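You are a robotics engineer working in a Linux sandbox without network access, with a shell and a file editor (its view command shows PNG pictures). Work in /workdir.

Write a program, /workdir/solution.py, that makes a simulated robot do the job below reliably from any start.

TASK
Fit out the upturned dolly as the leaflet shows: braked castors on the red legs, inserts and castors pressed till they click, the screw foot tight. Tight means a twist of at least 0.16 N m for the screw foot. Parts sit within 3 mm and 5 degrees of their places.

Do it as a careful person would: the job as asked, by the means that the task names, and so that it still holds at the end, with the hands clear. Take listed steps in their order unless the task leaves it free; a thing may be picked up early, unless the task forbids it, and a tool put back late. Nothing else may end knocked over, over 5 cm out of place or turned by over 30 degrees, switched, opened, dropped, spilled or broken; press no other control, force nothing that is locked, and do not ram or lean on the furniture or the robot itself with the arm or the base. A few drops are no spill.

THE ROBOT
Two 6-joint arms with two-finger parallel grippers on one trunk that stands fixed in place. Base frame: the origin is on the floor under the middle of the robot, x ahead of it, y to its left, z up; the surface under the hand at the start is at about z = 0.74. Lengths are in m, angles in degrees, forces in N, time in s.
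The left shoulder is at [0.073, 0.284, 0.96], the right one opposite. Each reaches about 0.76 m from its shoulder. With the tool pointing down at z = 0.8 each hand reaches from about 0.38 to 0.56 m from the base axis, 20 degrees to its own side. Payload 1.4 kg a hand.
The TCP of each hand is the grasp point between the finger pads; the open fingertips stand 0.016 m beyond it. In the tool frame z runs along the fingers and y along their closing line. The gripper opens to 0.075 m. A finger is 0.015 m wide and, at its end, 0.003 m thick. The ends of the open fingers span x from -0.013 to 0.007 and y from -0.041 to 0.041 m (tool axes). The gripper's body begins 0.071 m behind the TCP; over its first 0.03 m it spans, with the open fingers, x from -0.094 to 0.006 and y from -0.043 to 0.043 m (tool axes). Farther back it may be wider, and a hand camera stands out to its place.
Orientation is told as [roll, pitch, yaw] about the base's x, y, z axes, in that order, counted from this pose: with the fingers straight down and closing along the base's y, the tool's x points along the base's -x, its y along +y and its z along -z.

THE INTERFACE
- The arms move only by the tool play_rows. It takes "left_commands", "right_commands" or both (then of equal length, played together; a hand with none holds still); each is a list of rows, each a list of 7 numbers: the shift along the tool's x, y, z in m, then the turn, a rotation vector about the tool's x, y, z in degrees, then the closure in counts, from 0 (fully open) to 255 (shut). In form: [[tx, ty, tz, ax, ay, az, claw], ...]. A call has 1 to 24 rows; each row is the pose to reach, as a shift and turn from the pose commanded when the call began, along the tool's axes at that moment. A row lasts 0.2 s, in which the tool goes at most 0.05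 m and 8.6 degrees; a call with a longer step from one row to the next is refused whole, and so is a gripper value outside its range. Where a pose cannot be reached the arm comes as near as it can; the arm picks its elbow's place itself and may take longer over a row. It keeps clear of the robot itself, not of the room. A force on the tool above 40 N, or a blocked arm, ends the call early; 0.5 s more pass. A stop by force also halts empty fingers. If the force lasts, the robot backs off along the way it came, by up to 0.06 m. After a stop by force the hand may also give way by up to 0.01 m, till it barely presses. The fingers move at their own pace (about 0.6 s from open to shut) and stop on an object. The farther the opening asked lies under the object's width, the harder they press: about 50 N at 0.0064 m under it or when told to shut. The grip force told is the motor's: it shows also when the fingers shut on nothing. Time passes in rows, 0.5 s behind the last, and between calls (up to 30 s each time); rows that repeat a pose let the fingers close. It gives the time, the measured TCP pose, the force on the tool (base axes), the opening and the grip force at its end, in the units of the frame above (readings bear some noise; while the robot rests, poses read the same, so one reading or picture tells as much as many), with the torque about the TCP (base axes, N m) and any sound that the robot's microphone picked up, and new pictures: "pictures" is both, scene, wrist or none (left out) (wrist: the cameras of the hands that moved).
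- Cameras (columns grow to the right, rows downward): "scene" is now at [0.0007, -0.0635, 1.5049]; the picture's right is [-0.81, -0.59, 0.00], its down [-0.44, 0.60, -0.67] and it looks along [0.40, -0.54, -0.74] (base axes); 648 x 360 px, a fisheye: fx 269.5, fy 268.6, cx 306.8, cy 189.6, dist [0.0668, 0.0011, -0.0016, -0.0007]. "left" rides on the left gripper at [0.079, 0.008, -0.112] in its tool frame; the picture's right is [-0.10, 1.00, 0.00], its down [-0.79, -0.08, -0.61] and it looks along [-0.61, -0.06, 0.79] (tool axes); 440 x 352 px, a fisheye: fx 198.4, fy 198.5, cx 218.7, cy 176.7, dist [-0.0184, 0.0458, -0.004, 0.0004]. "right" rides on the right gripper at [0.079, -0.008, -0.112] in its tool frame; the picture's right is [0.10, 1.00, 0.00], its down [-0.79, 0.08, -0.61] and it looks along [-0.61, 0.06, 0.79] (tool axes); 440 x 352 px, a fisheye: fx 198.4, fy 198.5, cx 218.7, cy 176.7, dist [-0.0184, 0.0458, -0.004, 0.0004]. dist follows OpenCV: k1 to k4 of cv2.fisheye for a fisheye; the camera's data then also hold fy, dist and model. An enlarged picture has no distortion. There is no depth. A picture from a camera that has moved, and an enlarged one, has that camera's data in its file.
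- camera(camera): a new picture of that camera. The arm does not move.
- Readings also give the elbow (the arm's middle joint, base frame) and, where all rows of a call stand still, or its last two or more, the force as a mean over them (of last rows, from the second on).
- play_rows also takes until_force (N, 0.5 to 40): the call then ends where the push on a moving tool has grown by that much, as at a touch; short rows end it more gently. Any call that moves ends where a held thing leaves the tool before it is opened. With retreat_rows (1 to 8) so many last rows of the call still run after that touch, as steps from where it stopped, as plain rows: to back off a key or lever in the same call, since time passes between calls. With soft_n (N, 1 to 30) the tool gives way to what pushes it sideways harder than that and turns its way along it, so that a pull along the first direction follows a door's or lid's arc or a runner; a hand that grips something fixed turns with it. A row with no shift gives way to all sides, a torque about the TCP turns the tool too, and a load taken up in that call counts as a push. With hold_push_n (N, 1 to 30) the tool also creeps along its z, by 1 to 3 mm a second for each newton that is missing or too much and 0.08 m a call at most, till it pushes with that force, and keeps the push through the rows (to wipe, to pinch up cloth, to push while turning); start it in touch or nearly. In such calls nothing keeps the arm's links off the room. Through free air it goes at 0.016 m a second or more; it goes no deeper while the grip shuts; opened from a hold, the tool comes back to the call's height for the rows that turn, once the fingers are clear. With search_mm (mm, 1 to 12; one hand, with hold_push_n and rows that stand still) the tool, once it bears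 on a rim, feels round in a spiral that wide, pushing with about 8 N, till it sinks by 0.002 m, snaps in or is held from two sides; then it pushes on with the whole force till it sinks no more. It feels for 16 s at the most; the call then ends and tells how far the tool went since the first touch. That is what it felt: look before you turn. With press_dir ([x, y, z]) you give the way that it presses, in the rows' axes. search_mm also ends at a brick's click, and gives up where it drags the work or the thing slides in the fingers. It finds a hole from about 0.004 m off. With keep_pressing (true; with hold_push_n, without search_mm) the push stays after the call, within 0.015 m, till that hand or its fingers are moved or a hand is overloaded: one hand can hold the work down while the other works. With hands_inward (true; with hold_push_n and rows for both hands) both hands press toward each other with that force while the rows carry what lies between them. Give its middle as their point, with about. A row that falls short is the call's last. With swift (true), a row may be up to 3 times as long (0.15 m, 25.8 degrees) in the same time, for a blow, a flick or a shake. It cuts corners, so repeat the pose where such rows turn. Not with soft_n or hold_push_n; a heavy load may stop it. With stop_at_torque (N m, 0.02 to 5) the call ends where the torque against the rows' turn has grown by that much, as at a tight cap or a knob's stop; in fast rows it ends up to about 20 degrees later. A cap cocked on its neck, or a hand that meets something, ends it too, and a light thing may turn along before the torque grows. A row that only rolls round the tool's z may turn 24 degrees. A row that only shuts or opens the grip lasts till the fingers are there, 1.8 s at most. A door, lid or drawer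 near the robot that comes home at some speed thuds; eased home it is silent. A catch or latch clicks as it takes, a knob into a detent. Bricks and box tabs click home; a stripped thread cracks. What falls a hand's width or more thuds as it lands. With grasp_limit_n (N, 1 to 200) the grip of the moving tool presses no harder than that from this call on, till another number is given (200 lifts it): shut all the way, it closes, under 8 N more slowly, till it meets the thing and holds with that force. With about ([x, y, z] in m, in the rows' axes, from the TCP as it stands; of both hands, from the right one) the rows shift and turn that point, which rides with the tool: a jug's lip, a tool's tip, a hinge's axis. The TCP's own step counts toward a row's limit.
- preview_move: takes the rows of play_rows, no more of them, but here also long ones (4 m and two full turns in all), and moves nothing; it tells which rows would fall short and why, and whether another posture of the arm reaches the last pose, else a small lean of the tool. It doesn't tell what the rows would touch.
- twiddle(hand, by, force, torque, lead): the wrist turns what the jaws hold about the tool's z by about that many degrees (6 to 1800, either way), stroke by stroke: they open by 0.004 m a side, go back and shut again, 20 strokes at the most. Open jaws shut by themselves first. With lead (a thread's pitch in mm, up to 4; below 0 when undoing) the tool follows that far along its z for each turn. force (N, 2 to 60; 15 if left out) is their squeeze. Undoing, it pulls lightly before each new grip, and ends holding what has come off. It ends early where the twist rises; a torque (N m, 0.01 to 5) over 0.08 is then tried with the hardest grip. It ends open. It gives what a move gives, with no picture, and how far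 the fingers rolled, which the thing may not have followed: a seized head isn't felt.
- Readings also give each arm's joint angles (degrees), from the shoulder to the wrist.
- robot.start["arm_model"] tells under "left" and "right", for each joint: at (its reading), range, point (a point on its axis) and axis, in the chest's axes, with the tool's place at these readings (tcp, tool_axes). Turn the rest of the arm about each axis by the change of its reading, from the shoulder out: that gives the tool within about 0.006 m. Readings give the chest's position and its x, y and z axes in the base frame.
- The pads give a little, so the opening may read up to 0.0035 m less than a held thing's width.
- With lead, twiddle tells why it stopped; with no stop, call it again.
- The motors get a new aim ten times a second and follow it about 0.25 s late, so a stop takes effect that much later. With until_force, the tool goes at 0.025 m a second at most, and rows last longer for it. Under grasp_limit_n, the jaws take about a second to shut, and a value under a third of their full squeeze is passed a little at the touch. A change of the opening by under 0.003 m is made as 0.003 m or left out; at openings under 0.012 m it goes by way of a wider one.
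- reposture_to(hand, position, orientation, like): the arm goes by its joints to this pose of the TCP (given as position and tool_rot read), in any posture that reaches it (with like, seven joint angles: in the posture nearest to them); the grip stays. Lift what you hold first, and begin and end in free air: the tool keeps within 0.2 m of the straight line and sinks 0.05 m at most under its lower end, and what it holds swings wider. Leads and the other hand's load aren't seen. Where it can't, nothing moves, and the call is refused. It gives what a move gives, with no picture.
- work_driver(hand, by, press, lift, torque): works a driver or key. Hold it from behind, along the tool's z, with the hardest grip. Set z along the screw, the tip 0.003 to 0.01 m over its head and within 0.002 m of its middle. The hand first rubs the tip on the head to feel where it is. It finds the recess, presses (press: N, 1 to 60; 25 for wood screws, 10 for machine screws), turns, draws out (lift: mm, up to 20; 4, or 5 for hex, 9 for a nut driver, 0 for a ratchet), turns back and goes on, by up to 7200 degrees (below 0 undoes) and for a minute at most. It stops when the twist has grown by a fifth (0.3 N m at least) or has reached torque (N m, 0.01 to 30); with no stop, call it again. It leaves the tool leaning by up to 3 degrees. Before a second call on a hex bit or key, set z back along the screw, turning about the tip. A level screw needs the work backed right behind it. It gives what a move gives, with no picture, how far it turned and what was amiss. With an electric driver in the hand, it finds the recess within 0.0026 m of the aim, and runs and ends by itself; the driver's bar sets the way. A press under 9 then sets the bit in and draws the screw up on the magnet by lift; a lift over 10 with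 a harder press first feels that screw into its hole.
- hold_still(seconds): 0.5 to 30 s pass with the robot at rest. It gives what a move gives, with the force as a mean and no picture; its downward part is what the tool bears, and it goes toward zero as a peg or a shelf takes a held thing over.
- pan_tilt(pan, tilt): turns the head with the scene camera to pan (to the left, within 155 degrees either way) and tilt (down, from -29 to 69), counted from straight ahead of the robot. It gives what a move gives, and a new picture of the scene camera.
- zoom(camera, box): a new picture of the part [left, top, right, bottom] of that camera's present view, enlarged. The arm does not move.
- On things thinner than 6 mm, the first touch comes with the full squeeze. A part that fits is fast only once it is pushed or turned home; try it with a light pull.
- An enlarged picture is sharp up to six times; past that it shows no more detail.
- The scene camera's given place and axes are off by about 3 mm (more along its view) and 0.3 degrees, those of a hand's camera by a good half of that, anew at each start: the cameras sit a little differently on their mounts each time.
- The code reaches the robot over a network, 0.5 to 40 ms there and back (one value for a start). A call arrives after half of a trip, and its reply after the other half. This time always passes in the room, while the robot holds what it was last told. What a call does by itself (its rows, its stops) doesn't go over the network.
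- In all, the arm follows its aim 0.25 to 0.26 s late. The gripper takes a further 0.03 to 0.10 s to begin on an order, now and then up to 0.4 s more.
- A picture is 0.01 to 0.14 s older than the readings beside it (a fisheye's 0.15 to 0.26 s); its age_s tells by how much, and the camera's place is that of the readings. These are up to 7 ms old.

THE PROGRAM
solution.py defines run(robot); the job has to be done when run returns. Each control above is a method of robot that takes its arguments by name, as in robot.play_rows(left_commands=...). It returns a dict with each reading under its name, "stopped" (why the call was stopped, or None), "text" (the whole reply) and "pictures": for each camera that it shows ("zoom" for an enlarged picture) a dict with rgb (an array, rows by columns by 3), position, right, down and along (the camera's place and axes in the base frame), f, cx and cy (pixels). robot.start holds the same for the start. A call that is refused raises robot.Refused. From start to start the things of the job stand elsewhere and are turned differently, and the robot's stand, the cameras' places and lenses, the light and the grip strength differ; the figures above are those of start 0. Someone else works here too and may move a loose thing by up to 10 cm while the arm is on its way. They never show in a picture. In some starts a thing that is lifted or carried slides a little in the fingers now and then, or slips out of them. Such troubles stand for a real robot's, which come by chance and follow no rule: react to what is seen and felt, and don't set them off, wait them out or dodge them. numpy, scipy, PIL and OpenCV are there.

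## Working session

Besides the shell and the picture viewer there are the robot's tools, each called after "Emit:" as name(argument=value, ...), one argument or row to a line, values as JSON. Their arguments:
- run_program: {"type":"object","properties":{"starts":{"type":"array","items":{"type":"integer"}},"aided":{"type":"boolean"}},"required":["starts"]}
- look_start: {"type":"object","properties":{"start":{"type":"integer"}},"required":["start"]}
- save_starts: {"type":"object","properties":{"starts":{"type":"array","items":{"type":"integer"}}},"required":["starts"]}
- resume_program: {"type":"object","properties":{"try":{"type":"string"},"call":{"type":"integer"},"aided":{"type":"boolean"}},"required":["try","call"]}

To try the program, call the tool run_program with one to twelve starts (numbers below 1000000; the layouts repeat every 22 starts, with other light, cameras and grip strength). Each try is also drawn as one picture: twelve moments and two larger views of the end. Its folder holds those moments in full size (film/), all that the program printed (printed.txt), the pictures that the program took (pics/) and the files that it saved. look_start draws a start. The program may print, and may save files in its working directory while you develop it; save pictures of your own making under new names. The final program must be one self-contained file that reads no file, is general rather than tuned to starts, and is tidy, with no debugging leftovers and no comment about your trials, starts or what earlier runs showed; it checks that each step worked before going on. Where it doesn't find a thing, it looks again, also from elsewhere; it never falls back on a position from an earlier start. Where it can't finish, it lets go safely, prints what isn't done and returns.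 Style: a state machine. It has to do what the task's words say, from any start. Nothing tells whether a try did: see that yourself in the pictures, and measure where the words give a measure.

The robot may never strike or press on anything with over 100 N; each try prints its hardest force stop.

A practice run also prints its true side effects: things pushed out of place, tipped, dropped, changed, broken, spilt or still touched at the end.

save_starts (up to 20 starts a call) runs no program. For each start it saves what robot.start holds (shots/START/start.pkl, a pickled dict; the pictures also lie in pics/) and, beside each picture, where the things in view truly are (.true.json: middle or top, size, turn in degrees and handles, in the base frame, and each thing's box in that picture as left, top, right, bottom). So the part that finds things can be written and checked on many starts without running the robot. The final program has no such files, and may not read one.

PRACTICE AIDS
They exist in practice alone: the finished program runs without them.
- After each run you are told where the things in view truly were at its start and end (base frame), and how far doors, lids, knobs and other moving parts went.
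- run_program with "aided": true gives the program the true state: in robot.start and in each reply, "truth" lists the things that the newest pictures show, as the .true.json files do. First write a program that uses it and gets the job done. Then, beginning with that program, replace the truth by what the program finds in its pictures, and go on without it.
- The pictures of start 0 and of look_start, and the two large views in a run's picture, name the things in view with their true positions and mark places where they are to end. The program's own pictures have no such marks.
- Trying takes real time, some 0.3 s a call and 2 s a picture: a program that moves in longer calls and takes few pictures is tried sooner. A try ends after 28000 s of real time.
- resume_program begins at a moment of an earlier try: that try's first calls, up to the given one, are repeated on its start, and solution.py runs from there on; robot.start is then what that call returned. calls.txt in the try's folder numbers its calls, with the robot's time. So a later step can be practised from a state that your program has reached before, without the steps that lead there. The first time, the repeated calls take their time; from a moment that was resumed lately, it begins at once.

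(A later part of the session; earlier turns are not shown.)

```bash
cd /workdir; cat src/j_job.py
```

```text
# ---------------------------------------------------------------- the job

State = enum.Enum("State", "SURVEY CALIBRATE SEARCH CHOOSE LOOK GRASP SLIDE CARRY LAY INSERT PLUG PRESS SCREW TIGHTEN "
                           "RELEASE CHECK POKE RECOVER FINISH END")

HEAD_TURNS = ((-42, 58), (-25, 62), (-58, 55))
PARKING = ((200, -640, 1000, -65, 20), (200, 30, 1000, 65, 20))    # x, y, z in mm, yaw and tilt
# Where the hand looks at the dolly from to calibrate itself: x, y, z in mm, yaw, tilt and roll in the dolly's frame.
CALIBRATION_POSES = ((0, -30, 190, 90, 0, 0), (-30, 0, 170, 10, 5, 0), (70, 30, 160, 100, 20, 0),
                     (40, 0, 170, 170, 0, 8), (-20, 30, 150, 60, 10, -10))
# Spots on the table, in mm in the dolly's frame, that the hand's camera searches.
SEARCH_SPOTS = ((280, 0), (-300, 0), (-400, 90), (-400, -90), (320, 130), (320, -110), (0, -150), (0, 0), (0, 150))
PRESS_FORCES = (17, 22, 27, 31)    # N, tried in turn till the part clicks
RING_FITTING_GRIP = 7              # N, light enough to leave the ring's hole in shape
WAGGLE = np.array([(0.2 * np.cos(k * np.pi / 2), 0.2 * np.sin(k * np.pi / 2), -1) for k in (0, 1, 2, 3)] + [-Z])
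THREAD, PITCH = 0.009, 0.0015      # length and pitch of the foot's thread
TIGHT = 0.33                       # N m as the motors tell it, which is well over 0.16 N m at the foot
SURVEYS = 6                        # most looks with the head camera
PATIENCE = 14                      # rounds without a newly filled seat before giving up


def along(T, distance):
    """A pose moved out along its own z, the axis of a seat."""
    return T @ shift(z=distance)


class Job:
    """The state machine: each state is a method of that name, which gives the next state."""

    def __init__(self, robot):
        self.robot, self.hand = robot, Hand(robot)
        self.arm, self.bench = self.hand.arm, Bench(self.hand.arm.chest)
        self.eyes = Eyes(self.hand, self.bench)
        self.home, self.move, self.spots = None, None, []
        self.surveys = self.rounds = self.misses = self.strokes = self.pokes = 0
        self.astray = False

    def run(self):
        state = State.SURVEY
        while state is not State.END:
            state = self.step(state)

    def step(self, state):
        try:
            return getattr(self, state.name.lower())()
        except (Trouble, self.robot.Refused) as trouble:
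            print(f"{state.name.lower()}: {trouble}")
            self.rounds += 1
            self.astray |= isinstance(trouble, Astray)
            return State.RECOVER if self.rounds <= PATIENCE else State.FINISH

    # ------------------------------------------------------------ getting to know the table

    def survey(self):
        """Parks the left arm and finds the dolly, the leaflet, the rack and the parts with the head camera."""
        if self.surveys == 0:
            left = Arm(self.robot, "left")
            left.anchor()
            left.play(eased(left.aim, joint_angles(inverse(left.base) @ hand_pose(300, 380, 970))))
            self.arm.anchor()
        else:
            self.hand.travel(hand_pose(*PARKING[self.surveys % 2]), self.bench.space())
        views = self.eyes.scene_views(*HEAD_TURNS[self.surveys % len(HEAD_TURNS)])
        self.surveys, self.astray = self.surveys + 1, False
        self.eyes.find_fixtures(views)
        if not all(self.bench.of(kind) for kind in (DOLLY, LEAFLET, RACK)) and self.surveys < len(HEAD_TURNS):
            return State.SURVEY
        if self.bench.dolly is None:
            return State.FINISH
        for view in views[2:]:
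            self.eyes.find_parts(view, False)
        return State.CALIBRATE if self.home is None else State.SEARCH

    def calibrate(self):
        """Learns the errors of the arm and of its camera from views of the dolly and of the open fingers."""
        views = []
        for numbers in CALIBRATION_POSES:
            T = self.bench.dolly.T @ hand_pose(*numbers)
            if self.hand.room(T) > 3 and self.bench.space().clearance(T[None], self.hand.balls())[0] > MARGIN:
                self.hand.travel(T, self.bench.space())
                views.append((self.arm.q, self.hand.zoom(carry(self.hand.tool(), (0.02, 0, 0.06)), 0.15)))
        if len(views) < 3:
            raise Trouble("too few places to see the dolly from")
        self.hand.find_fingers([view for _, view in views])
        for q, view in views:
            self.eyes.find_dolly(view, q)
        self.home = self.bench.dolly.T
        self.plan_search(carry(self.home, X))
        return State.SEARCH

    def search(self):
        """Looks with the hand's camera at every doubtful part, and over the table till none is missing."""
        doubtful = [part for part in self.bench.loose() if not part.sure]
        if not self.eyes.any_missing():
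            return State.CHOOSE
        if doubtful:
            part = nearest_first(doubtful, self.hand.tool()[:3, 3])[0]
            self.look_over(part.middle(), 0.2)
            part.sure = True
        elif self.spots:
            self.look_over(self.spots.pop(0), 0.17)
        elif self.surveys < SURVEYS:
            self.eyes.upset.update(kind for kind in PARTS if self.eyes.missing(kind))
            self.plan_search(self.hand.tool()[:3, 3])
            return State.SURVEY
        else:
            return State.CHOOSE
        return State.SEARCH

    def look_over(self, point, radius):
        for T in self.hand.viewpoints(point, 0.19, self.bench.space())[:1]:
            self.hand.travel(T, self.bench.space())
            self.eyes.refresh(self.hand.zoom(point, radius))

    def plan_search(self, near):
        spots = [carry(self.home, np.array([x, y, 10]) * MM) for x, y in SEARCH_SPOTS]
        self.spots = sorted(spots, key=lambda spot: np.linalg.norm(spot - near))

    def lose(self, *parts):
        """Forgets where some parts are, to search for them from there outward."""
        self.bench.forget(parts)
        self.eyes.upset.add(parts[0].kind)
        self.plan_search(parts[0].middle())
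        self.spots.insert(0, np.r_[parts[0].middle()[:2], TABLE + 0.01])
        return State.SEARCH

    def choose(self):
        """Decides what to do next toward the first step of the leaflet that is not done."""
        seats = next(([seat for seat in step if not seat.done] for step in self.bench.steps
                      if not all(seat.done for seat in step)), None)
        self.rounds += 1
        self.misses = 0
        if seats is None or self.rounds > PATIENCE:
            return State.FINISH
        if self.astray:
            return State.SURVEY
        for seat in seats:
            if seat.part is not None:
                self.move = Move(0, seat.part, None, None, seat)
                return State.CHECK
        parts = self.bench.loose(seats[0].kind)
        if not parts:
            return State.FINISH
        self.move = next_move(self.hand, self.bench, seats, self.home)
        if self.move is None:
            self.rounds += 3
            return self.lose(*parts)
        return State.LOOK

    # ------------------------------------------------------------ taking and laying down

    def look(self):
        """Brings the open hand before the part and measures where it lies."""
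        hand, move, part = self.hand, self.move, self.move.part
        hand.reach_for(part.T @ move.grip @ shift(z=-STAND_OFF), move.width + PLAY, self.bench.space())
        if part is self.bench.dolly:
            self.eyes.find_dolly(hand.zoom(carry(hand.tool(), (0, 0, STAND_OFF)), 0.12))
            return State.GRASP
        fit = self.eyes.relocate(part, hand.zoom(part.middle(), part.kind.radius + 0.035), 22)
        if fit is None or not fit.good(part.kind.likeness - 0.05):
            return self.lose(part)
        distance, angle = apart(part.T @ move.grip, fit.T @ move.grip)
        part.T = fit.T
        return State.GRASP if distance < 0.008 and angle < 8 else State.CHOOSE

    def grasp(self):
        """Closes the fingers on the part and lifts it."""
        hand, move, part = self.hand, self.move, self.move.part
        part.tries.append((part.T @ move.grip)[:3, 1])
        part.sure = False
        hand.glide(part.T @ move.grip @ shift(z=-0.014))
        if part is not self.bench.dolly:
            if not self.eyes.trim(part, hand.zoom(part.middle(), part.kind.radius + 0.015)):
                raise Trouble(f"the {part.kind.name} is no longer before the fingers")
        T = part.T @ move.grip
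        hand.settle(T, 0.8 * MM)
        off = (inverse(T) @ hand.tool())[:3, 3]
        if np.linalg.norm(off) > 3 * MM:
            raise Trouble(f"the fingers do not get round the {part.kind.name}")
        hand.fingers(0, part.kind.squeeze)
        if move.seat is None and move.place is None and self.arm.width > 0.013:
            move.width = self.arm.width + PAD_GIVE
        if not hand.has(move.width):
            raise Trouble(f"the fingers have missed the {part.kind.name}")
        part.sure, part.tries = True, []
        if part is self.bench.dolly:
            return State.SLIDE
        self.bench.forget([part])
        hand.part, hand.hold, hand.span = part, shift(-off[0], 0, -off[2]) @ inverse(move.grip), move.width
        way, part.way, part.propped = part.way, UPWARD, False
        for step in way[1:]:
            hand.glide(pose(step) @ T, 0.007)
        return State.CARRY

    def slide(self):
        """Draws the dolly along the table by its crossbar."""
        hand, dolly = self.hand, self.bench.dolly
        start = hand.tool()
        goal, lead = self.move.place @ inverse(dolly.T) @ start, np.zeros(3)
        hand.creep(line_between(start, goal, 0.003))
        for _ in range(5):
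            short = (goal[:3, 3] - hand.tool()[:3, 3]) * (1, 1, 0)
            if np.linalg.norm(short) < 2 * MM or np.linalg.norm(lead) > 0.03:
                break
            hand.creep(line_between(pose(lead) @ goal, pose(lead + 0.8 * short) @ goal, 0.003))
            lead = lead + 0.8 * short
        hand.model.put_dolly(pose(hand.tool()[:3, 3] - start[:3, 3]) @ dolly.T, 3, 1.5)
        self.bench.move_dolly(hand.model.dolly())
        hand.let_go(self.move.width + PLAY)
        self.eyes.find_dolly(hand.zoom(carry(hand.tool(), (0, 0, STAND_OFF)), 0.12))
        return State.CHOOSE

    def carry(self):
        """Takes the part to just before its goal, and measures it and the dolly in one picture."""
        hand, kind = self.hand, self.hand.part.kind
        if self.astray or self.misses > (3 if kind.rests else 8):
            self.move.seat = self.move.place = None
        for _ in range(3):
            move = self.move = Planner(hand, self.bench).onward(self.move)
            if move is None:
                self.move = Move(0, hand.part, None, hand.span)
                raise Trouble(f"no way to put the {kind.name} anywhere")
            before = pose(way_out(kind, move.place)[-1] if move.seat else UPWARD[-1]) @ move.place
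            hand.travel(before @ inverse(hand.hold), self.bench.space())
            if kind is RING and move.seat:
                hand.fingers(0, RING_FITTING_GRIP)
            if not hand.has(hand.span):
                raise Trouble(f"the {kind.name} has left the fingers")
            view, hold = hand.zoom(carry(before, kind.middle), 0.08 if move.seat else 0.04), hand.hold
            self.eyes.find_load(view)
            distance, angle = apart(hold, hand.hold)
            if distance < 2.5 * MM and angle < 4:
                break
        if move.seat is None:
            return State.LAY
        move.place = self.seat_as_seen(view)
        return State.PLUG if kind is BUFFER else State.INSERT

    def seat_as_seen(self, view):
        on_dolly = inverse(self.bench.dolly.T) @ self.move.place
        return self.eyes.find_dolly(view) @ on_dolly

    def lay(self):
        """Sets the part down on the table."""
        hand = self.hand
        T = self.move.place @ inverse(hand.hold)
        hand.glide(shift(z=0.006) @ T)
        hand.creep(line_between(shift(z=0.006) @ T, shift(z=-0.002) @ T, 0.0015))
        part = hand.load()
        part.T = pose((part.T[:3, 3] - self.move.place[:3, 3]) * (1, 1, 0)) @ self.move.place
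        self.bench.things.append(part)
        hand.let_go(self.move.width + PLAY)
        return State.CHOOSE if part.kind.rests and askew(part.kind, part.T) < 1 else self.lose(part)

    # ------------------------------------------------------------ fitting

    def gap(self):
        """How far the held part still is from home, along its seat's axis."""
        return (inverse(self.move.place) @ self.hand.load().T)[2, 3]

    def ease_in(self, place, goal, stride):
        """Leads the held part along its seat's axis to a gap of goal, stride by stride; where it sticks, pushes harder
        and waggles the push. Tells whether it has gone well in."""
        hand, kind, force = self.hand, self.hand.part.kind, 0.0
        self.arm.clicked = False
        while self.gap() > goal + 0.003 and force <= kind.nudge:
            gap = self.gap()
            ahead = max(gap - stride, goal)
            poses = np.array([along(place, np.interp(k, (-1, 2), (gap, ahead))) for k in range(len(WAGGLE))])
            hand.creep(poses @ inverse(hand.hold), poses[:, :3, 3], force * WAGGLE @ place[:3, :3].T)
            gone = (gap - self.gap()) / (gap - ahead)
            force = force + kind.nudge / 4 if gone < 0.35 else force / 2 if gone > 1.2 else force
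        return self.gap() < 0.6 * kind.depth

    def insert(self):
        """Leads a part down into its seat; after misses it is tried a little to one side."""
        hand, kind = self.hand, self.hand.part.kind
        aside = turn(Z, 135 * self.misses) @ shift(0.0015) @ turn(Z, -135 * self.misses) if self.misses > 1 else I
        place = self.move.place @ aside
        hand.settle(along(place, kind.depth + 0.004) @ inverse(hand.hold), 0.6 * MM)
        if not self.ease_in(place, THREAD - 0.001 if kind is FOOT else 0, 0.007):
            return self.draw_back(place)
        if kind is FOOT:
            self.strokes = 0
            self.hand_over(self.gap())
            return State.RELEASE if lean(hand.tool()) > 8 else State.SCREW
        return State.PRESS

    def plug(self):
        """Feels for the table with the buffer, which sets its height, and pushes it into the rail."""
        hand, move, tool = self.hand, self.move, inverse(self.hand.hold)
        hand.glide(shift(z=0.003) @ along(move.place, BUFFER.depth + 0.007) @ tool)
        move.place = self.seat_as_seen(hand.zoom(along(move.place, -0.02)[:3, 3], 0.08))
        before = along(move.place, BUFFER.depth + 0.006)
        hand.creep(np.array([before @ tool] * 4), before[:3, 3], -3.5 * Z)
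        height = np.clip(hand.load().T[2, 3] - before[2, 3], -0.002, 0.002)
        aside = np.cross(Z, before[:3, 2]) * (0, 0, 1.3, -1.3)[self.misses % 4] * MM
        move.place = pose(aside + Z * height) @ move.place
        hand.settle(shift(z=0.001) @ along(move.place, BUFFER.depth + 0.004) @ tool, 0.7 * MM)
        return State.PRESS if self.ease_in(move.place, 0, 0.0045) else self.draw_back(move.place)

    def draw_back(self, place):
        """Takes a part that has not gone in off its seat, for another try."""
        tool, clear = inverse(self.hand.hold), self.hand.part.kind.depth + 0.009
        self.hand.creep(line_between(along(place, self.gap()) @ tool, along(place, clear) @ tool, 0.003))
        self.misses += 1
        return State.CARRY

    def push_home(self, tool):
        """Pushes along the seat's axis with the tool at a pose: lightly, or harder and harder till it clicks."""
        seat, place = self.move.seat, self.move.place
        for force in PRESS_FORCES if seat.kind.clicks else (seat.kind.nudge,):
            if not self.arm.clicked:
                self.hand.creep(np.array([tool] * 4), place[:3, 3], -force * place[:3, 2])
        seat.fast |= self.arm.clicked

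    def press(self):
        self.push_home(self.move.place @ inverse(self.hand.hold))
        self.hand_over(self.gap())
        return State.RELEASE

    def hand_over(self, gap):
        """Counts the held part as one on the dolly from now on."""
        part, seat = self.hand.part, self.move.seat
        part.T = self.bench.dolly.T @ along(seat.T, gap if part.kind is FOOT or gap > 0.003 else 0)
        part.seat, seat.part, self.hand.part, self.pokes = seat, part, None, 0
        self.bench.things.append(part)

    def release(self):
        self.hand.let_go(self.move.width + PLAY)
        return State.CHECK

    def knob_grips(self, start, end, step):
        """Poses of the tool on the foot's knob as it is screwed in from one yaw of the hand to another."""
        place = self.move.part.T[:3, 3]
        return np.array([pose(place + Z * PITCH * min(yaw - start, 0) / 360) @ turn(Z, yaw) @ FOOT.grips[0]
                         for yaw in np.linspace(start, end, int(abs(end - start) / step) + 2)[1:]])

    def hand_yaw(self):
        bearing = np.arctan2(*(self.move.part.T[:3, 3] - self.arm.base[:3, 3])[1::-1]) / DEG
        return bearing + wrap(heading(self.hand.tool() @ pose(axes=FLIPPED)) - bearing), bearing

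    def screw(self):
        """One stroke with a grip so light that the fingers slip once the foot bears; then a look at its height."""
        hand, seat, foot = self.hand, self.move.seat, self.move.part
        yaw, bearing = self.hand_yaw()
        if not hand.has(FOOT.widths[0]):
            hand.play(hand.joints(self.knob_grips(yaw, bearing + 100, 7.8)) + hand.bias)
            hand.fingers(0, 12)
            yaw = bearing + 100
        hand.creep(self.knob_grips(yaw, bearing - 100, 7), foot.T[:3, 3], -2 * Z)
        twist, before = self.arm.twist, (inverse(self.bench.dolly.T @ seat.T) @ foot.T)[2, 3]
        hand.fingers(FOOT.widths[0] + PLAY)
        T = self.eyes.seated(seat, hand.zoom(carry(foot.T, Z * 0.02), 0.07))
        self.strokes += 1
        if T is None or self.strokes > 20:
            raise Trouble("the foot does not screw in")
        foot.T = self.bench.dolly.T @ along(seat.T, T[2, 3])
        bears = T[2, 3] < 0.9 * MM and (twist > 0.13 or before - T[2, 3] < 0.35 * MM)
        return State.TIGHTEN if bears else State.SCREW

    def tighten(self):
        """Turns on with a firm grip, a degree at a time, till the twist is high enough."""
        hand = self.hand
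        yaw, bearing = self.hand_yaw()
        hand.play(hand.joints(self.knob_grips(yaw, bearing, 7.8)) + hand.bias)
        hand.settle(self.knob_grips(bearing, bearing, 1)[0], 0.8 * MM)
        hand.fingers(0, 32)
        for T in self.knob_grips(bearing, bearing - 16, 1):
            hand.creep(np.array([T, T]))
            if self.arm.twist > TIGHT:
                self.move.seat.fast = True
                return State.RELEASE
        hand.fingers(FOOT.widths[0] + PLAY)
        return State.SCREW

    # ------------------------------------------------------------ checking and mending

    def check(self):
        """Looks whether the part sits where it should, and whether it has clicked or is tight."""
        hand, seat = self.hand, self.move.seat
        part, kind = seat.part, seat.kind
        for look in range(3):
            if look or kind is BUFFER or np.linalg.norm(hand.tool()[:3, 3] - part.middle()) > 0.12:
                hand.travel(self.eyes.viewpoint_for(part), self.bench.space())
            T = self.eyes.seated(seat, hand.zoom(part.middle(), 0.08))
            if T is not None and not (seat.fast and np.linalg.norm(T[:3, 3]) > 4 * MM):
                break
        if T is None:
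            seat.fast = False
            seat.part, seat.done = None, False
            return self.lose(part)
        part.T = self.bench.dolly.T @ seat.T @ T
        gap, angle = max(T[2, 3], 0), apart(I, T @ turn(Z, -heading(T)))[1]
        distance = np.linalg.norm((*T[:2, 3], gap))
        if kind.clicks or kind is FOOT:
            seat.done = seat.fast and distance < 4 * MM
        else:
            seat.done = distance < (2.2 + 0.3 * self.pokes) * MM and angle < 4.5
        if seat.done:
            self.rounds = 0
            return State.CHOOSE
        if kind is FOOT and angle < 8:
            hand.reach_for(along(self.knob_grips(0, 0, 1)[0], -STAND_OFF), FOOT.widths[0] + PLAY, self.bench.space())
            hand.glide(self.knob_grips(0, 0, 1)[0])
            self.move.width, self.strokes = FOOT.widths[0], 0
            return State.SCREW
        if self.pokes < 3 and angle < 10 and gap < kind.depth + (0.001 if kind is BUFFER else -0.002):
            return State.POKE
        seat.part = part.seat = None
        part.propped, part.way = True, way_out(kind, self.bench.dolly.T @ seat.T, gap)
        return State.CHOOSE

    def poke(self):
        """Pushes a part that is not quite home with the fingertips."""
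        hand, self.pokes = self.hand, self.pokes + 1
        move = Planner(hand, self.bench).poking(self.move.seat)
        if move is None:
            raise Trouble(f"no room to push the {self.move.seat.kind.name} home")
        self.move, self.arm.clicked = move, False
        gap, way = max((inverse(move.place) @ move.part.T)[2, 3], 0), way_out(move.part.kind, move.place)
        hand.reach_for(pose(way[2]) @ move.place @ move.grip, move.width, self.bench.space())
        hand.glide(pose(way[1]) @ move.place @ move.grip)
        hand.settle(along(move.place, gap + 0.004) @ move.grip, 0.8 * MM)
        hand.creep(line_between(along(move.place, gap + 0.004) @ move.grip, move.place @ move.grip, 0.0015))
        self.push_home(move.place @ move.grip)
        move.part.T = move.place
        hand.creep(np.array([move.place @ move.grip] * 2))
        for step in way[1:]:
            hand.glide(pose(step) @ move.place @ move.grip)
        return State.CHECK

    def recover(self):
        """After a mishap: goes on with a part that is still held, or else frees the hand and looks anew."""
        hand = self.hand
        self.arm.note(self.robot.hold_still(seconds=1.0))
        hand.relax()
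        move = self.move
        if hand.part is not None and hand.has(hand.span):
            depth = hand.part.kind.depth
            if move.seat and move.place is not None and apart(move.place, hand.load().T)[0] < depth + 0.003:
                hand.glide(along(move.place, depth + 0.007) @ inverse(hand.hold), 0.004)
            hand.rise(self.bench.space())
            return State.CARRY
        if hand.part is not None and self.misses and move.seat:
            self.hand_over(move.seat.kind.depth / 2)
        dropped, hand.part = hand.part and hand.load(), None
        hand.fingers(self.arm.width + PLAY)
        hand.rise(self.bench.space())
        if dropped:
            return self.lose(dropped)
        return State.SURVEY if self.home is None or self.astray else State.SEARCH

    def finish(self):
        """Lets go of whatever is still held, takes the hand clear and tells what is not done."""
        hand = self.hand
        try:
            if hand.part is not None:
                move = Planner(hand, self.bench).onward(Move(0, hand.part, None, hand.span))
                if move is not None:
                    self.move = move
                    hand.travel(pose(UPWARD[-1]) @ move.place @ inverse(hand.hold), self.bench.space())
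                    self.lay()
            hand.rise(self.bench.space())
            hand.travel(hand_pose(*PARKING[0]), self.bench.space())
        except (Trouble, self.robot.Refused) as trouble:
            print(f"finish: {trouble}")
        undone = [f"{seat.kind.name} at the {seat.where}" for seat in self.bench.seats() if not seat.done]
        print("Not done: " + ", ".join(undone) if undone else "The dolly is fitted out.")
        return State.END


def run(robot):
    Job(robot).run()
```

```bash
cd /workdir; cat dev/f1.py dev/f2.py dev/x_fall.py dev/rp.py dev/log.py; ls runs | tail -30
```

```text
from rp import *
import re
WHEEL=Kind('wheel',Shape(1.5*MM).body(I,sections((-9,22),(-6,25),(6,25),(9,22)),'grey'),'grey',[box((-22,22),(-22,22),(-9,9))])
for side in(0,180): WHEEL.shape.body(turn(X,side),sections((8,15.2),(9.3,15.2)),'light',ends=(False,True),creases={1:'light'})
KNOB=Kind('knob',Shape(1.5*MM).body(I,sections((-6,20),(6,20)),'black'),'black',[box((-19,19),(-19,19),(-6,6))])
HEADS={PLAIN:(WHEEL,at(14.3,0,42)@turn(X,90)),BRAKED:(WHEEL,at(14.3,0,42)@turn(X,90)),FOOT:(KNOB,at(z=60))}
def tumbled(kind,view,place,blockers):
    head,H=HEADS[kind]
    g=[pose(view.at_height(view.pixels(place),TABLE+h))@turn(Z,yaw)@turn(Y,tilt) for h in(.015,.04,.07) for tilt in range(0,91,18) for yaw in np.arange(0,360 if tilt<90 else 180,18/max(np.sin(tilt*DEG),.05))]
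    f=locate(head,g,view,blockers,16,True)
    if f is None: return None,None
    gs=[f.T@turn(X,side)@turn(Z,spin)@inverse(H) for side in(0,180) for spin in range(0,360//len(kind.turns),12)]
    return f,locate(kind,gs,view,blockers,4,True)
def cases():
    for f in sorted(glob.glob('/workdir/runs/041_*/log.txt')):
        run=f.split('/')[-2]
        for l in open(f):
            if l.startswith('FALL'): yield run,int(l.split()[-1])
if __name__=='__main__':
  ims=[];labs=[]
  for run,n in list(cases())[int(sys.argv[1]):int(sys.argv[2])]:
    J,(kind,v)=snap(run,n,'fall'); bl=J.eyes.blockers(); tone=table_tone(v,bl); t=time.time()
    if tone is None: print(run,n,'no tone'); continue
    spots=colour_spots(kind,v,TABLE+.025,bl,tone,.8)[:5]; out=[]; items=[]
    for p in spots:
        h,f=tumbled(kind,v,p,bl)
        out.append('%s|%s'%(h and '%.2f'%h.share,f and '%d/%.2f'%(f.found,f.share)))
        if f and f.share>.45: items.append((kind.shape,f.T))
        elif h and h.share>.5: items.append((HEADS[kind][0].shape,h.T))
    print(run[9:],n,kind.name,out,'%.0fs'%(time.time()-t),flush=True)
    im=overlay(v,items,bl,scale=1,gamma=.7)
    for p in spots: cv2.circle(im,tuple(np.int32(v.pixels(p))),5,(255,0,0),1)
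    ims.append(im); labs.append('%s:%d'%(run[9:],n))
  if os.path.exists(sys.argv[3]): os.remove(sys.argv[3])
  montage(ims,4,size=480,labels=labs,out=sys.argv[3]) if 'out' in montage.__code__.co_varnames else montage(ims,4,size=480,labels=labs)
from f1 import *
def spots2(kind,view,height,blockers,tone):
    points = GROUND + Z * (height - TABLE)
    mask = coloured(kind, view, view.pixels(points), tone)
    _,labels,stats,_=cv2.connectedComponentsWithStats(mask.astype(np.uint8))
    mask&=stats[labels,4]*CELL**2<5*kind.radius**2
    mask[mask] = ~hidden(view, points[mask], blockers, .8)
    weight=mask.astype(np.float32); weight[mask]-=.6*hidden(view,points[mask],[b for b in blockers if b.tint!='wood'],1.2)
    size = 0.45 * .035 / CELL
    inner, outer = (cv2.GaussianBlur(weight, (0, 0), size * k, borderType=cv2.BORDER_CONSTANT) for k in (1, 2))
    worth = inner - outer
    peaks = (worth == maximum_filter(worth, int(3 * size))) & (worth > 0.04)
    return points[peaks][np.argsort(-worth[peaks])],np.sort(worth[peaks])[::-1]
if __name__=='__main__':
  ims=[];labs=[]
  for run,n in list(cases())[int(sys.argv[1]):int(sys.argv[2])]:
    J,(kind,v)=snap(run,n,'fall'); bl=J.eyes.blockers(); tone=table_tone(v,bl); t=time.time()
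    if tone is None: print(run,n,'no tone'); continue
    spots,w=spots2(kind,v,TABLE+.025,bl,tone); out=[]; items=[]
    for p,ww in zip(spots[:4],w):
        h,f=tumbled(kind,v,p,bl)
        if f: whole=f.found/len(kind.shape.outline(f.T,v,[])[0])
        if f and whole>.5:
            items.append((kind.shape,f.T)); out.append('w%.2f %.2f|%d/%.2f/%.2f up%s low %.0f'%(ww,h.share,f.found,f.share,whole,f.T[2,:3].round(2),(carry(f.T@HEADS[kind][1],0*Z)[2]-TABLE)*1e3))
        else: out.append('(%.2f %s)'%(ww,h and '%.2f'%h.share))
    print(run[9:],n,kind.name[:5],*out,'%.0fs'%(time.time()-t),flush=True)
    im=overlay(v,items,bl,scale=1,gamma=.7)
    for p in spots[:4]: cv2.circle(im,tuple(np.int32(v.pixels(p))),5,(255,0,0),1)
    ims.append(im); labs.append('%s:%d'%(run[9:],n))
  if os.path.exists(sys.argv[3]): os.remove(sys.argv[3])
  montage(ims,4,size=480,labels=labs,out=sys.argv[3])

# dev: drop the rack's parts and take pictures of them
def run(robot):
    J=Job(_Robot(robot)); J.hand.job=J; hand=J.hand
    state=State.SURVEY
    while state is not State.CHOOSE: state=J.step(state)
    rng=np.random.default_rng(int(abs(J.bench.of(RACK)[0].T[1,3])*1e6))
    parts=J.bench.loose(FOOT)+sorted(J.bench.loose(PLAIN,BRAKED),key=lambda p:p.T[0,3])[::(1,-1)[rng.integers(2)]]
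    for part in parts[:1]+parts[1::1][:3]:
        try:
            J.move=best_grip(Planner(hand,J.bench).taking(part),part); J.move.place=I
            state=State.LOOK
            while state in(State.LOOK,State.GRASP): state=J.step(state)
            if state is not State.CARRY: continue
            T=pose(np.r_[rng.normal(0,(.008,.018)),0.002])@hand.tool()@turn(Y,rng.uniform(-15,5))
            hand.glide(hand.reachable(hand.tool(),T))
            hand.fingers(hand.arm.width+.014); p=hand.load().middle(); hand.part=None
            hand.glide(hand.reachable(hand.tool(),shift(z=.05)@hand.tool()))
            p=np.r_[p[:2],TABLE+.02]
            V=hand.viewpoints(p,.19,J.bench.space())
            for T in (V[0],V[len(V)//4]):
                hand.travel(T,J.bench.space()); v=hand.zoom(p,.17); _snap(J.eyes,'fall',(part.kind,v)); log('FALL',part.kind.name,v.n)
        except Trouble as e: log('trouble',e)
from dv import *
import io,os
_KINDS={k.name:k for k in PARTS+(DOLLY,RACK,LEAFLET,TRUNK)}
class Stub:
    Refused=Exception
class _U(pickle.Unpickler):
    def persistent_load(s,k): return s.robot if k=='robot' else _KINDS[k] if isinstance(k,str) else State[k[1]] if k[0]=='S' else View(load(zooms(s.run)[k[1]]),np.array(k[2]))
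    def find_class(s,m,n): return globals()[n] if n in globals() and isinstance(globals()[n],type) and not m.startswith('numpy') else super().find_class(m,n)
def unp(path):
    with open(path,'rb') as f:
        u=_U(f); u.run=path.split('/runs/')[1].split('/')[0]; u.robot=Stub(); u.robot.start={'pictures':{'right':load('/workdir/start0/pics/000_right')}}; return u.load()
def job(run,n): return unp(f'/workdir/runs/{run}/job_{n}.pkl')[0]
def jobs(run): return sorted(int(f.split('_')[-1][:-4]) for f in glob.glob(f'/workdir/runs/{run}/job_*.pkl'))
def clear(J,T,width,part=None):
    for t in J.bench.things+[J.bench.trunk]:
        if t is part: continue
        c=Space([t],table=False).clearance(T[None],hand_balls(width))[0]
        if c<.02: print('   ',t.kind.name,t.middle().round(3),'%.1f'%(c*1e3))
def view_of(run,n,J):
    p=load(zooms(run)[n]); v=View(p)
    if v.camera[2,3]>1.35: return v,[]
    st=load(f'/workdir/runs/{run}/pics/000_right') if glob.glob(f'/workdir/runs/{run}/pics/000_right*') else None
    mount=shift(.079,-.008,-.112)@pose(axes=J.arm.mount[:3,:3])
    q=joint_angles(inverse(J.arm.base)@v.camera@inverse(mount))
    return v.taken_from(J.hand.model.camera(q)),hand_solids(J.hand.model.tool(q),OPENING)
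def snap(run,n,name): return unp(f'/workdir/runs/{run}/snap/{n}_{name}.pkl')


# ---- development log
import os, pickle, time, traceback
from PIL import Image
np.set_printoptions(precision=2, suppress=True, linewidth=170)
U6=np.r_[[1e3]*3,[1/DEG]*3]
LOG=open('log.txt','w',buffering=1)
def log(*a): print(*a,file=LOG)
_KNOWN=('time','position','tool_rot','ft_force','ft_torque','width','finger_force','joint angles','elbow','joints allow','chest','head pan','mean force')
class _Robot:
    def __init__(s,r): s.r=r; s.start=r.start; s.Refused=r.Refused; s.n=0; s.p=0
    def __getattr__(s,name):
        f=getattr(s.r,name)
        def call(**k):
            s.n+=1; r=f(**k); s.p+=name=='zoom'; extra=[l for l in r.get('text','').split('\n') if l and not any(w in l.split(':')[0] for w in _KNOWN)]
            if extra and name not in('zoom','camera'): log('   !',s.n,name,extra)
            return r
        return call
def _wrap(cls,name,after):
    old=getattr(cls,name)
    def new(s,*a,**k):
        pre=(s.hand.hold, s.model.dolly(), s.hand.tool(), getattr(a[0],'T',None) if a else None, s.model.tool(s.hand.arm.q)) if cls is Eyes else None
        if cls is Eyes and name!='find_parts': _snap(s,name,a)
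        try: r=old(s,*a,**k)
        except Exception as e:
            after(s,e,a,pre); raise
        after(s,r,a,pre); return r
    setattr(cls,name,new)
_fits=[]
Arm.force=property(lambda s: np.array(s.reply[s.side+'_ft_force']))
SET=open('settle.txt','w',buffering=1)
_shaken=shaken
_play=Hand.play
def _hplay(s,aims,**k):
    r=_play(s,aims,**k)
    if len(aims)>=6 and np.allclose(aims[-2]-aims[-1],.6*TREMOR): _print(s.robot.n,*np.r_[aims[-1]-s.bias,s.bias,s.arm.q-aims[-1],s.arm.force].round(2),file=SET)
    return r
Hand.play=_hplay
_zoom=Hand.zoom
def _hzoom(s,*a):
    v=_zoom(s,*a); v.n=s.robot.p; return v
Hand.zoom=_hzoom
os.makedirs('snap',exist_ok=True)
def _snap(s,name,a):
    if any(isinstance(x,View) and not hasattr(x,'n') for x in a): return
    _module(); j=s.hand.job; j.arm.reply={k:v for k,v in j.arm.reply.items() if k!='pictures'}
    try:
        with open('snap/%d_%s.pkl'%(s.hand.robot.p,name),'wb') as f: _P(f).dump((j,a))
    except Exception as e: log('snap failed',repr(e))
_fs=fit_shape
def fit_shape(*a,**k):
    f=_fs(*a,**k); _fits.append(f); return f
def _best():
    f=max(_fits,key=lambda f:f.share*min(f.found,60),default=None); n=len(_fits); _fits.clear(); return 'none' if f is None else '%d/%.2f x%d'%(f.found,f.share,n)
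def _pic(s): return '#%d'%s.hand.robot.p
_wrap(Eyes,'find_dolly',lambda s,r,a,p: log('   dolly',_pic(s),_best(),r if isinstance(r,Exception) else (to_step(inverse(p[1])@s.model.dolly())*U6)[[0,1,5]],'' if isinstance(r,Exception) else 'local %s'%(((r@inverse(s.model.dolly())@s.hand.tool())[:3,3]-s.hand.tool()[:3,3])*1e3)))
_wrap(Eyes,'find_load',lambda s,r,a,p: log('   load',_pic(s),_best(),r or '',(s.hand.hold[:3,3]-p[0][:3,3])*1e3,to_step(s.hand.hold@inverse(p[0]))[3:]/DEG,'w %.1f'%(s.hand.arm.width*1e3)))
_wrap(Eyes,'seated',lambda s,r,a,p: log('   seated',_pic(s),a[0].kind.name,_best(),to_step(r)*U6 if isinstance(r,np.ndarray) else r,'fast' if a[0].fast else ''))
_wrap(Eyes,'relocate',lambda s,r,a,p: log('   reloc',_pic(s),a[0].kind.name,a[0].middle()[:2].round(2),_best(),np.r_[(carry(r.T,a[0].kind.middle)-a[0].middle())*1e3,apart(r.T,a[0].T)[1]].round(1) if isinstance(r,Fit) else r) if s.hand.state is not State.SEARCH or not (isinstance(r,Fit) and r.good(a[0].kind.likeness)) else _best())
_wrap(Eyes,'trim',lambda s,r,a,p: log('   trim',_pic(s),_best(),r,(a[0].T[:3,3]-p[3][:3,3])@p[2][:3,:3]*1e3))
_wrap(Eyes,'find_parts',lambda s,r,a,p: (_best(),log('   parts',_pic(s),'missing',[s.missing(k) for k in PARTS])))
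_wrap(Hand,'settle',lambda s,r,a,p: log('   settle',(inverse(a[0])@s.tool())[:3,3]*1e3))
_creep=Hand.creep
def creep(s,poses,point=None,force=0):
    r=_creep(s,poses,point,force)
    if s.state in(State.INSERT,State.PLUG,State.PRESS,State.POKE,State.TIGHTEN) and s.job.move.place is not None:
        m=s.job.move; T=s.tool()@(s.hold if s.part else inverse(m.grip) if s.state is State.POKE else s.hold)
        d=T[:3,3]-m.place[:3,3]; ax=m.place[:3,2]; side=unit(np.cross(Z,ax)) if abs(ax[2])<.5 else X
        if s.state is State.TIGHTEN: log('      twist %.2f'%s.arm.twist)
        else: log('      F %.1f gap %.1f side %.1f up %.1f'%(np.linalg.norm(np.atleast_2d(force)[-1]),d@ax*1e3,d@side*1e3,d@np.cross(ax,side)*1e3),s.arm.force)
    return r
Hand.creep=creep
_step=Job.step
def _logged(s,state):
    s.hand.state=state; m=s.move; t0=time.process_time()
    log('%s t=%.0f call=%d'%(state.name,s.arm.reply['time'],s.robot.n), '%s -> %s cost %.0f lean %.0f'%(m.part.kind.name+str(m.part.middle()[:2].round(2)),m.seat.where if m.seat else 'FISH' if m.place is None else m.place[:2,3].round(2),m.cost,np.arccos(min(1,-(m.part.T@m.grip)[2,2]))/DEG) if state is State.LOOK else 'twist %.2f'%s.arm.twist if state in(State.RELEASE,State.SCREW,State.TIGHTEN) else '')
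    if state is State.CHOOSE: _save(s)
    return _step(s,state)
_KINDS={k.name:k for k in PARTS+(DOLLY,RACK,LEAFLET,TRUNK)}
class _P(pickle.Pickler):
    def persistent_id(s,o): return o.name if isinstance(o,Kind) else 'robot' if isinstance(o,_Robot) else ('S',o.name) if isinstance(o,State) else ('V',o.n,o.camera.tolist()) if isinstance(o,View) else None
class _U(pickle.Unpickler):
    def persistent_load(s,k): return s.robot if k=='robot' else State[k[1]] if isinstance(k,tuple) else _KINDS[k]
    def find_class(s,m,n): return globals()[n] if n in globals() and isinstance(globals()[n],type) and not m.startswith('numpy') else super().find_class(m,n)
def _module():
    import sys,types
    m=sys.modules.get(Job.__module__)
    if m is None or getattr(m,'Job',None) is not Job:
        m=types.ModuleType(Job.__module__); m.__dict__.update(globals()); sys.modules[Job.__module__]=m
def _save(s):
    _module()
    try:
        reply=s.arm.reply; s.arm.reply={k:v for k,v in reply.items() if k!='pictures'}
        lens={k:v for k,v in s.robot.start['pictures']['right'].items()}
        with open('job_%d.pkl'%s.robot.n,'wb') as f: _P(f).dump((s,lens))
    except Exception as e: log('save failed',repr(e))
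def _load(path,robot):
    with open(path,'rb') as f:
        u=_U(f); u.robot=robot; J,lens=u.load()
    robot.start=dict(robot.start,pictures={'right':lens}); return J
Job.step=_logged
_print=print
def print(*a,**k):
    _print(*a,**k)
    if 'file' not in k: _print('>>>',*a,file=LOG)
def run(robot):
    if robot.start['time']>1:
        J=_load(RESUME,_Robot(robot)); state=State.CHOOSE
        while state is not State.END: state=J.step(state)
        return
    J=Job(_Robot(robot))
    J.hand.job=J
    J.run()
RESUME=None
036_start9
037_start18
038_start0
038_start1
038_start18
038_start2
038_start3
038_start9
039_start4
039_start5
039_start6
039_start7
040_start22
040_start23
040_start24
040_start25
040_start26
040_start27
040_start30
040_start31
040_start32
040_start33
040_start34
040_start40
041_start0
041_start13
041_start2
041_start3
041_start5
041_start8
```

```bash
cd /workdir; sed -n 215,354p src/b_vision.py; grep -n "RANGE\|LIMIT\|def joint_room" -A2 src/c_arm.py | head -30
```

```text
        """The edge points that a view shows of the shape at pose T, in the shape's frame.

        Gives the points, their pixels, the directions across the edges in the picture and the tints."""
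        if len(self.rows) > 1:
            self.rows = [np.vstack(self.rows)]
        rows = self.rows[0]
        back = inverse(T)
        eye = carry(back, view.camera[:3, 3])
        core, tangent, first, second = (rows[:, k:k + 3] for k in (0, 3, 6, 9))
        radius = rows[:, 20:]
        sight = eye - core
        facing = dot(first, sight) > radius[:, 0], dot(second, sight) > radius[:, 0]
        creased = facing[0] & facing[1] & rows[:, 16:20].any(1)
        across = sight - tangent * dot(sight, tangent)[:, None]
        lean = radius / np.maximum(np.linalg.norm(across, axis=1, keepdims=True), 1e-6)
        out = unit(np.cross(tangent, sight))
        out *= np.sign(dot(out, np.where(creased[:, None], second - first, first + second)))[:, None]
        normal = np.where(creased[:, None], unit(first + second),
                          out * np.sqrt(np.maximum(1 - lean ** 2, 0)) + unit(across) * lean)
        points = core + radius * normal
        pixels = view.pixels(carry(T, points))
        steep = np.abs(dot(tangent, unit(sight))) < 0.97
        plain = np.maximum(dot(first, unit(sight)), dot(second, unit(sight))) >= self.gloss
        keep = np.flatnonzero(((facing[0] != facing[1]) | creased) & steep & plain & view.shows(pixels))
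        points, pixels, out, tangent, creased = (a[keep] for a in (points, pixels, out, tangent, creased))
        tints = np.array(self.tints, object)[keep]
        keys = np.where(creased[:, None], rows[keep, 16:20], rows[keep, 12:16])
        seen = np.ones(len(keep), bool)
        rays, beside = points - eye, points + out * 0.8 * MM - eye
        for solid in self.solids + [s.moved(back) for s in blockers]:
            seen &= solid.first_hit(eye, rays) > 0.997
            if solid.tint is not None:
                alike = np.flatnonzero((tints == solid.tint) & ~creased & seen)
                seen[alike] = np.isinf(solid.first_hit(eye, beside[alike]))
        points, pixels, out, tangent, keys = (a[seen] for a in (points, pixels, out, tangent, keys))
        along = unit(view.pixels(carry(T, points + tangent * 1e-4)) - pixels)
        normals = along[:, ::-1] * (1, -1)
        normals *= np.sign(dot(normals, view.pixels(carry(T, points + out * 1e-4)) - pixels))[:, None]
        return points, pixels, normals, keys


def edge_profiles(view, pixels, normals, keys, reach):
    """Contrast of the expected tint across each edge point, within reach pixels."""
    stride = 0.5 if reach <= 5 else 1.0 if reach <= 14 else 2.0
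    blur = 0.6 if reach <= 5 else stride
    pad = 3 if stride < 1 else 2
    count = int(np.ceil(reach / stride))
    offsets = np.arange(-count - pad, count + pad + 1) * stride
    grid = pixels[:, None] + offsets[:, None] * normals[:, None]
    side = 1.5 * (normals[:, ::-1] * (1, -1))[:, None]
    colours = sum(view.sample(grid + k * side, blur) for k in (-1, 0, 1)) / 3
    tone = np.log(colours + 6.0)
    change = tone[:, :-2 * pad] - tone[:, 2 * pad:]
    contrast = dot(change, keys[:, None, :3]) + keys[:, 3:] * np.linalg.norm(change, axis=-1)
    return offsets[pad:-pad], np.where(view.shows(grid[:, pad:-pad], 1), contrast, 0.0), colours


def find_edges(view, pixels, normals, keys, reach):
    """Offset in pixels and strength (0 to 1) of the likeliest edge near each point."""
    offsets, contrast, colours = edge_profiles(view, pixels, normals, keys, reach)
    peak = np.zeros(contrast.shape, bool)
    peak[:, 1:-1] = (contrast[:, 1:-1] >= contrast[:, :-2]) & (contrast[:, 1:-1] > contrast[:, 2:])
    strength = np.clip((contrast - 0.04) / 0.16, 0, 1) * peak
    best = np.argmax(strength * (contrast + 0.1) * np.exp(-0.7 * (offsets / reach) ** 2), axis=1)
    rows = np.arange(len(best))
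    pad = (colours.shape[1] - len(offsets)) // 2
    window = colours[rows[:, None], best[:, None] + np.arange(2 * pad + 1)]
    fall = np.maximum(-np.diff(dot(window, (window[:, 0] - window[:, -1])[:, None]), axis=1), 0) ** 2 + 1e-9
    middle = fall @ (np.arange(2 * pad) - pad + 0.5) / fall.sum(1)
    return offsets[best] + middle * (offsets[1] - offsets[0]), strength[rows, best]


class Fit:
    """The outcome of a fit: pose, its information matrix, and how much of the outline was found."""

    def __init__(self, T, information, found, expected):
        self.T, self.information, self.found, self.expected = T, information, found, expected
        self.share = found / max(expected, 1)

    def good(self, share=0.55, found=25):
        return self.share >= share and self.found >= found

    def worth(self):
        return self.share * min(self.found, 60)


def edge_system(shape, T, view, blockers, reach):
    """Edge offsets in pixels, their strengths and their derivatives by a step of the shape."""
    points, pixels, normals, keys = shape.outline(T, view, blockers)
    if len(points) == 0:
        return np.zeros(0), np.zeros(0), np.zeros((0, 6)), np.zeros(0)
    world = carry(T, points)
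    slope = np.column_stack([dot(view.pixels(world + 1e-5 * T[:3, k]) - pixels, normals) / 1e-5
                             for k in range(3)])
    scale = np.linalg.norm(slope, axis=1) * MM
    offsets, strength = find_edges(view, pixels, normals, keys, max(2.5, reach * np.median(scale)))
    return offsets, strength, np.column_stack([slope, np.cross(points, slope)]), scale


def fit_shape(shape, guess, views, prior, reaches=(4, 2, 1, 0.6), blockers=(), start=None):
    """Pose of a shape from its edges in some views; reaches are the shrinking search widths in mm."""
    T = guess if start is None else start
    for reach in reaches:
        parts = [edge_system(shape, T, view, blockers, reach) for view in views]
        offsets, strength, slopes, scale = (np.concatenate(a) for a in zip(*parts))
        noise = np.hypot(0.3, 0.12 * scale)
        width = np.maximum(0.4 * reach * scale, 2.0 * noise)
        pull = to_step(inverse(T) @ guess)
        step = np.zeros(6)
        for k in range(6):
            misses = offsets - slopes @ step
            weights = strength / (1 + (misses / width / (2 if k == 0 else 1)) ** 2) ** 2 / (8 * noise ** 2)
            information = slopes.T @ (slopes * weights[:, None])
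            step = np.linalg.solve(information + prior, slopes.T @ (weights * offsets) + prior @ pull)
        T = T @ to_pose(step)
    misses = np.abs(offsets - slopes @ step)
    hits = (strength > 0.3) & (misses < np.maximum(1.0, 0.4 * scale))
    return Fit(T, information, int(hits.sum()), len(hits))


def slide_to_match(shape, T, view, blockers, reach, slack=0.0):
    """The swing about the camera (up to reach mm at the shape) that best lays the shape on the picture.

    Gives how well it then matches, with edges counted up to slack mm away, and the swung pose."""
    points, pixels, normals, keys = shape.outline(T, view, blockers)
    if len(points) < 10:
        return 0.0, T
    middle, eye = pixels.mean(0), view.camera[:3, 3]
    scale = MM / np.linalg.norm(np.diff(view.rays([middle, middle + 0.707]), axis=0))
    scale /= np.linalg.norm(carry(T, points.mean(0)) - eye)
    reach *= scale
    offsets, contrast, _ = edge_profiles(view, pixels, normals, keys, 1.42 * reach)
    stride = offsets[1] - offsets[0]
    strength = maximum_filter1d(np.clip(contrast / 0.3, 0, 1), 1 + 2 * int(slack * scale / stride), axis=1)
    line = np.linspace(-reach, reach, min(2 * int(reach / stride) + 1, 41))
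    moves = np.stack(np.meshgrid(line, line), -1).reshape(-1, 2)
    index = np.clip(np.rint((normals @ moves.T - offsets[0]) / stride).astype(int), 0, len(offsets) - 1)
    score = np.take_along_axis(strength, index, 1).sum(0) * (1 - 0.05 * dot(moves, moves) / reach ** 2)
    a, b = view.rays([middle, middle + moves[score.argmax()]])
    return score.max() / (len(points) + 10), pose(eye) @ to_pose(np.r_[0, 0, 0, np.cross(a, b)]) @ pose(-eye) @ T
54:def joint_room(q):
55-    """Degrees left to the nearest joint limit, negative beyond; 2.5 mm of spare reach count as a degree."""
56-    spare = 129 * (1 - np.cos((q[..., 2] - STRAIGHT) * DEG))
```

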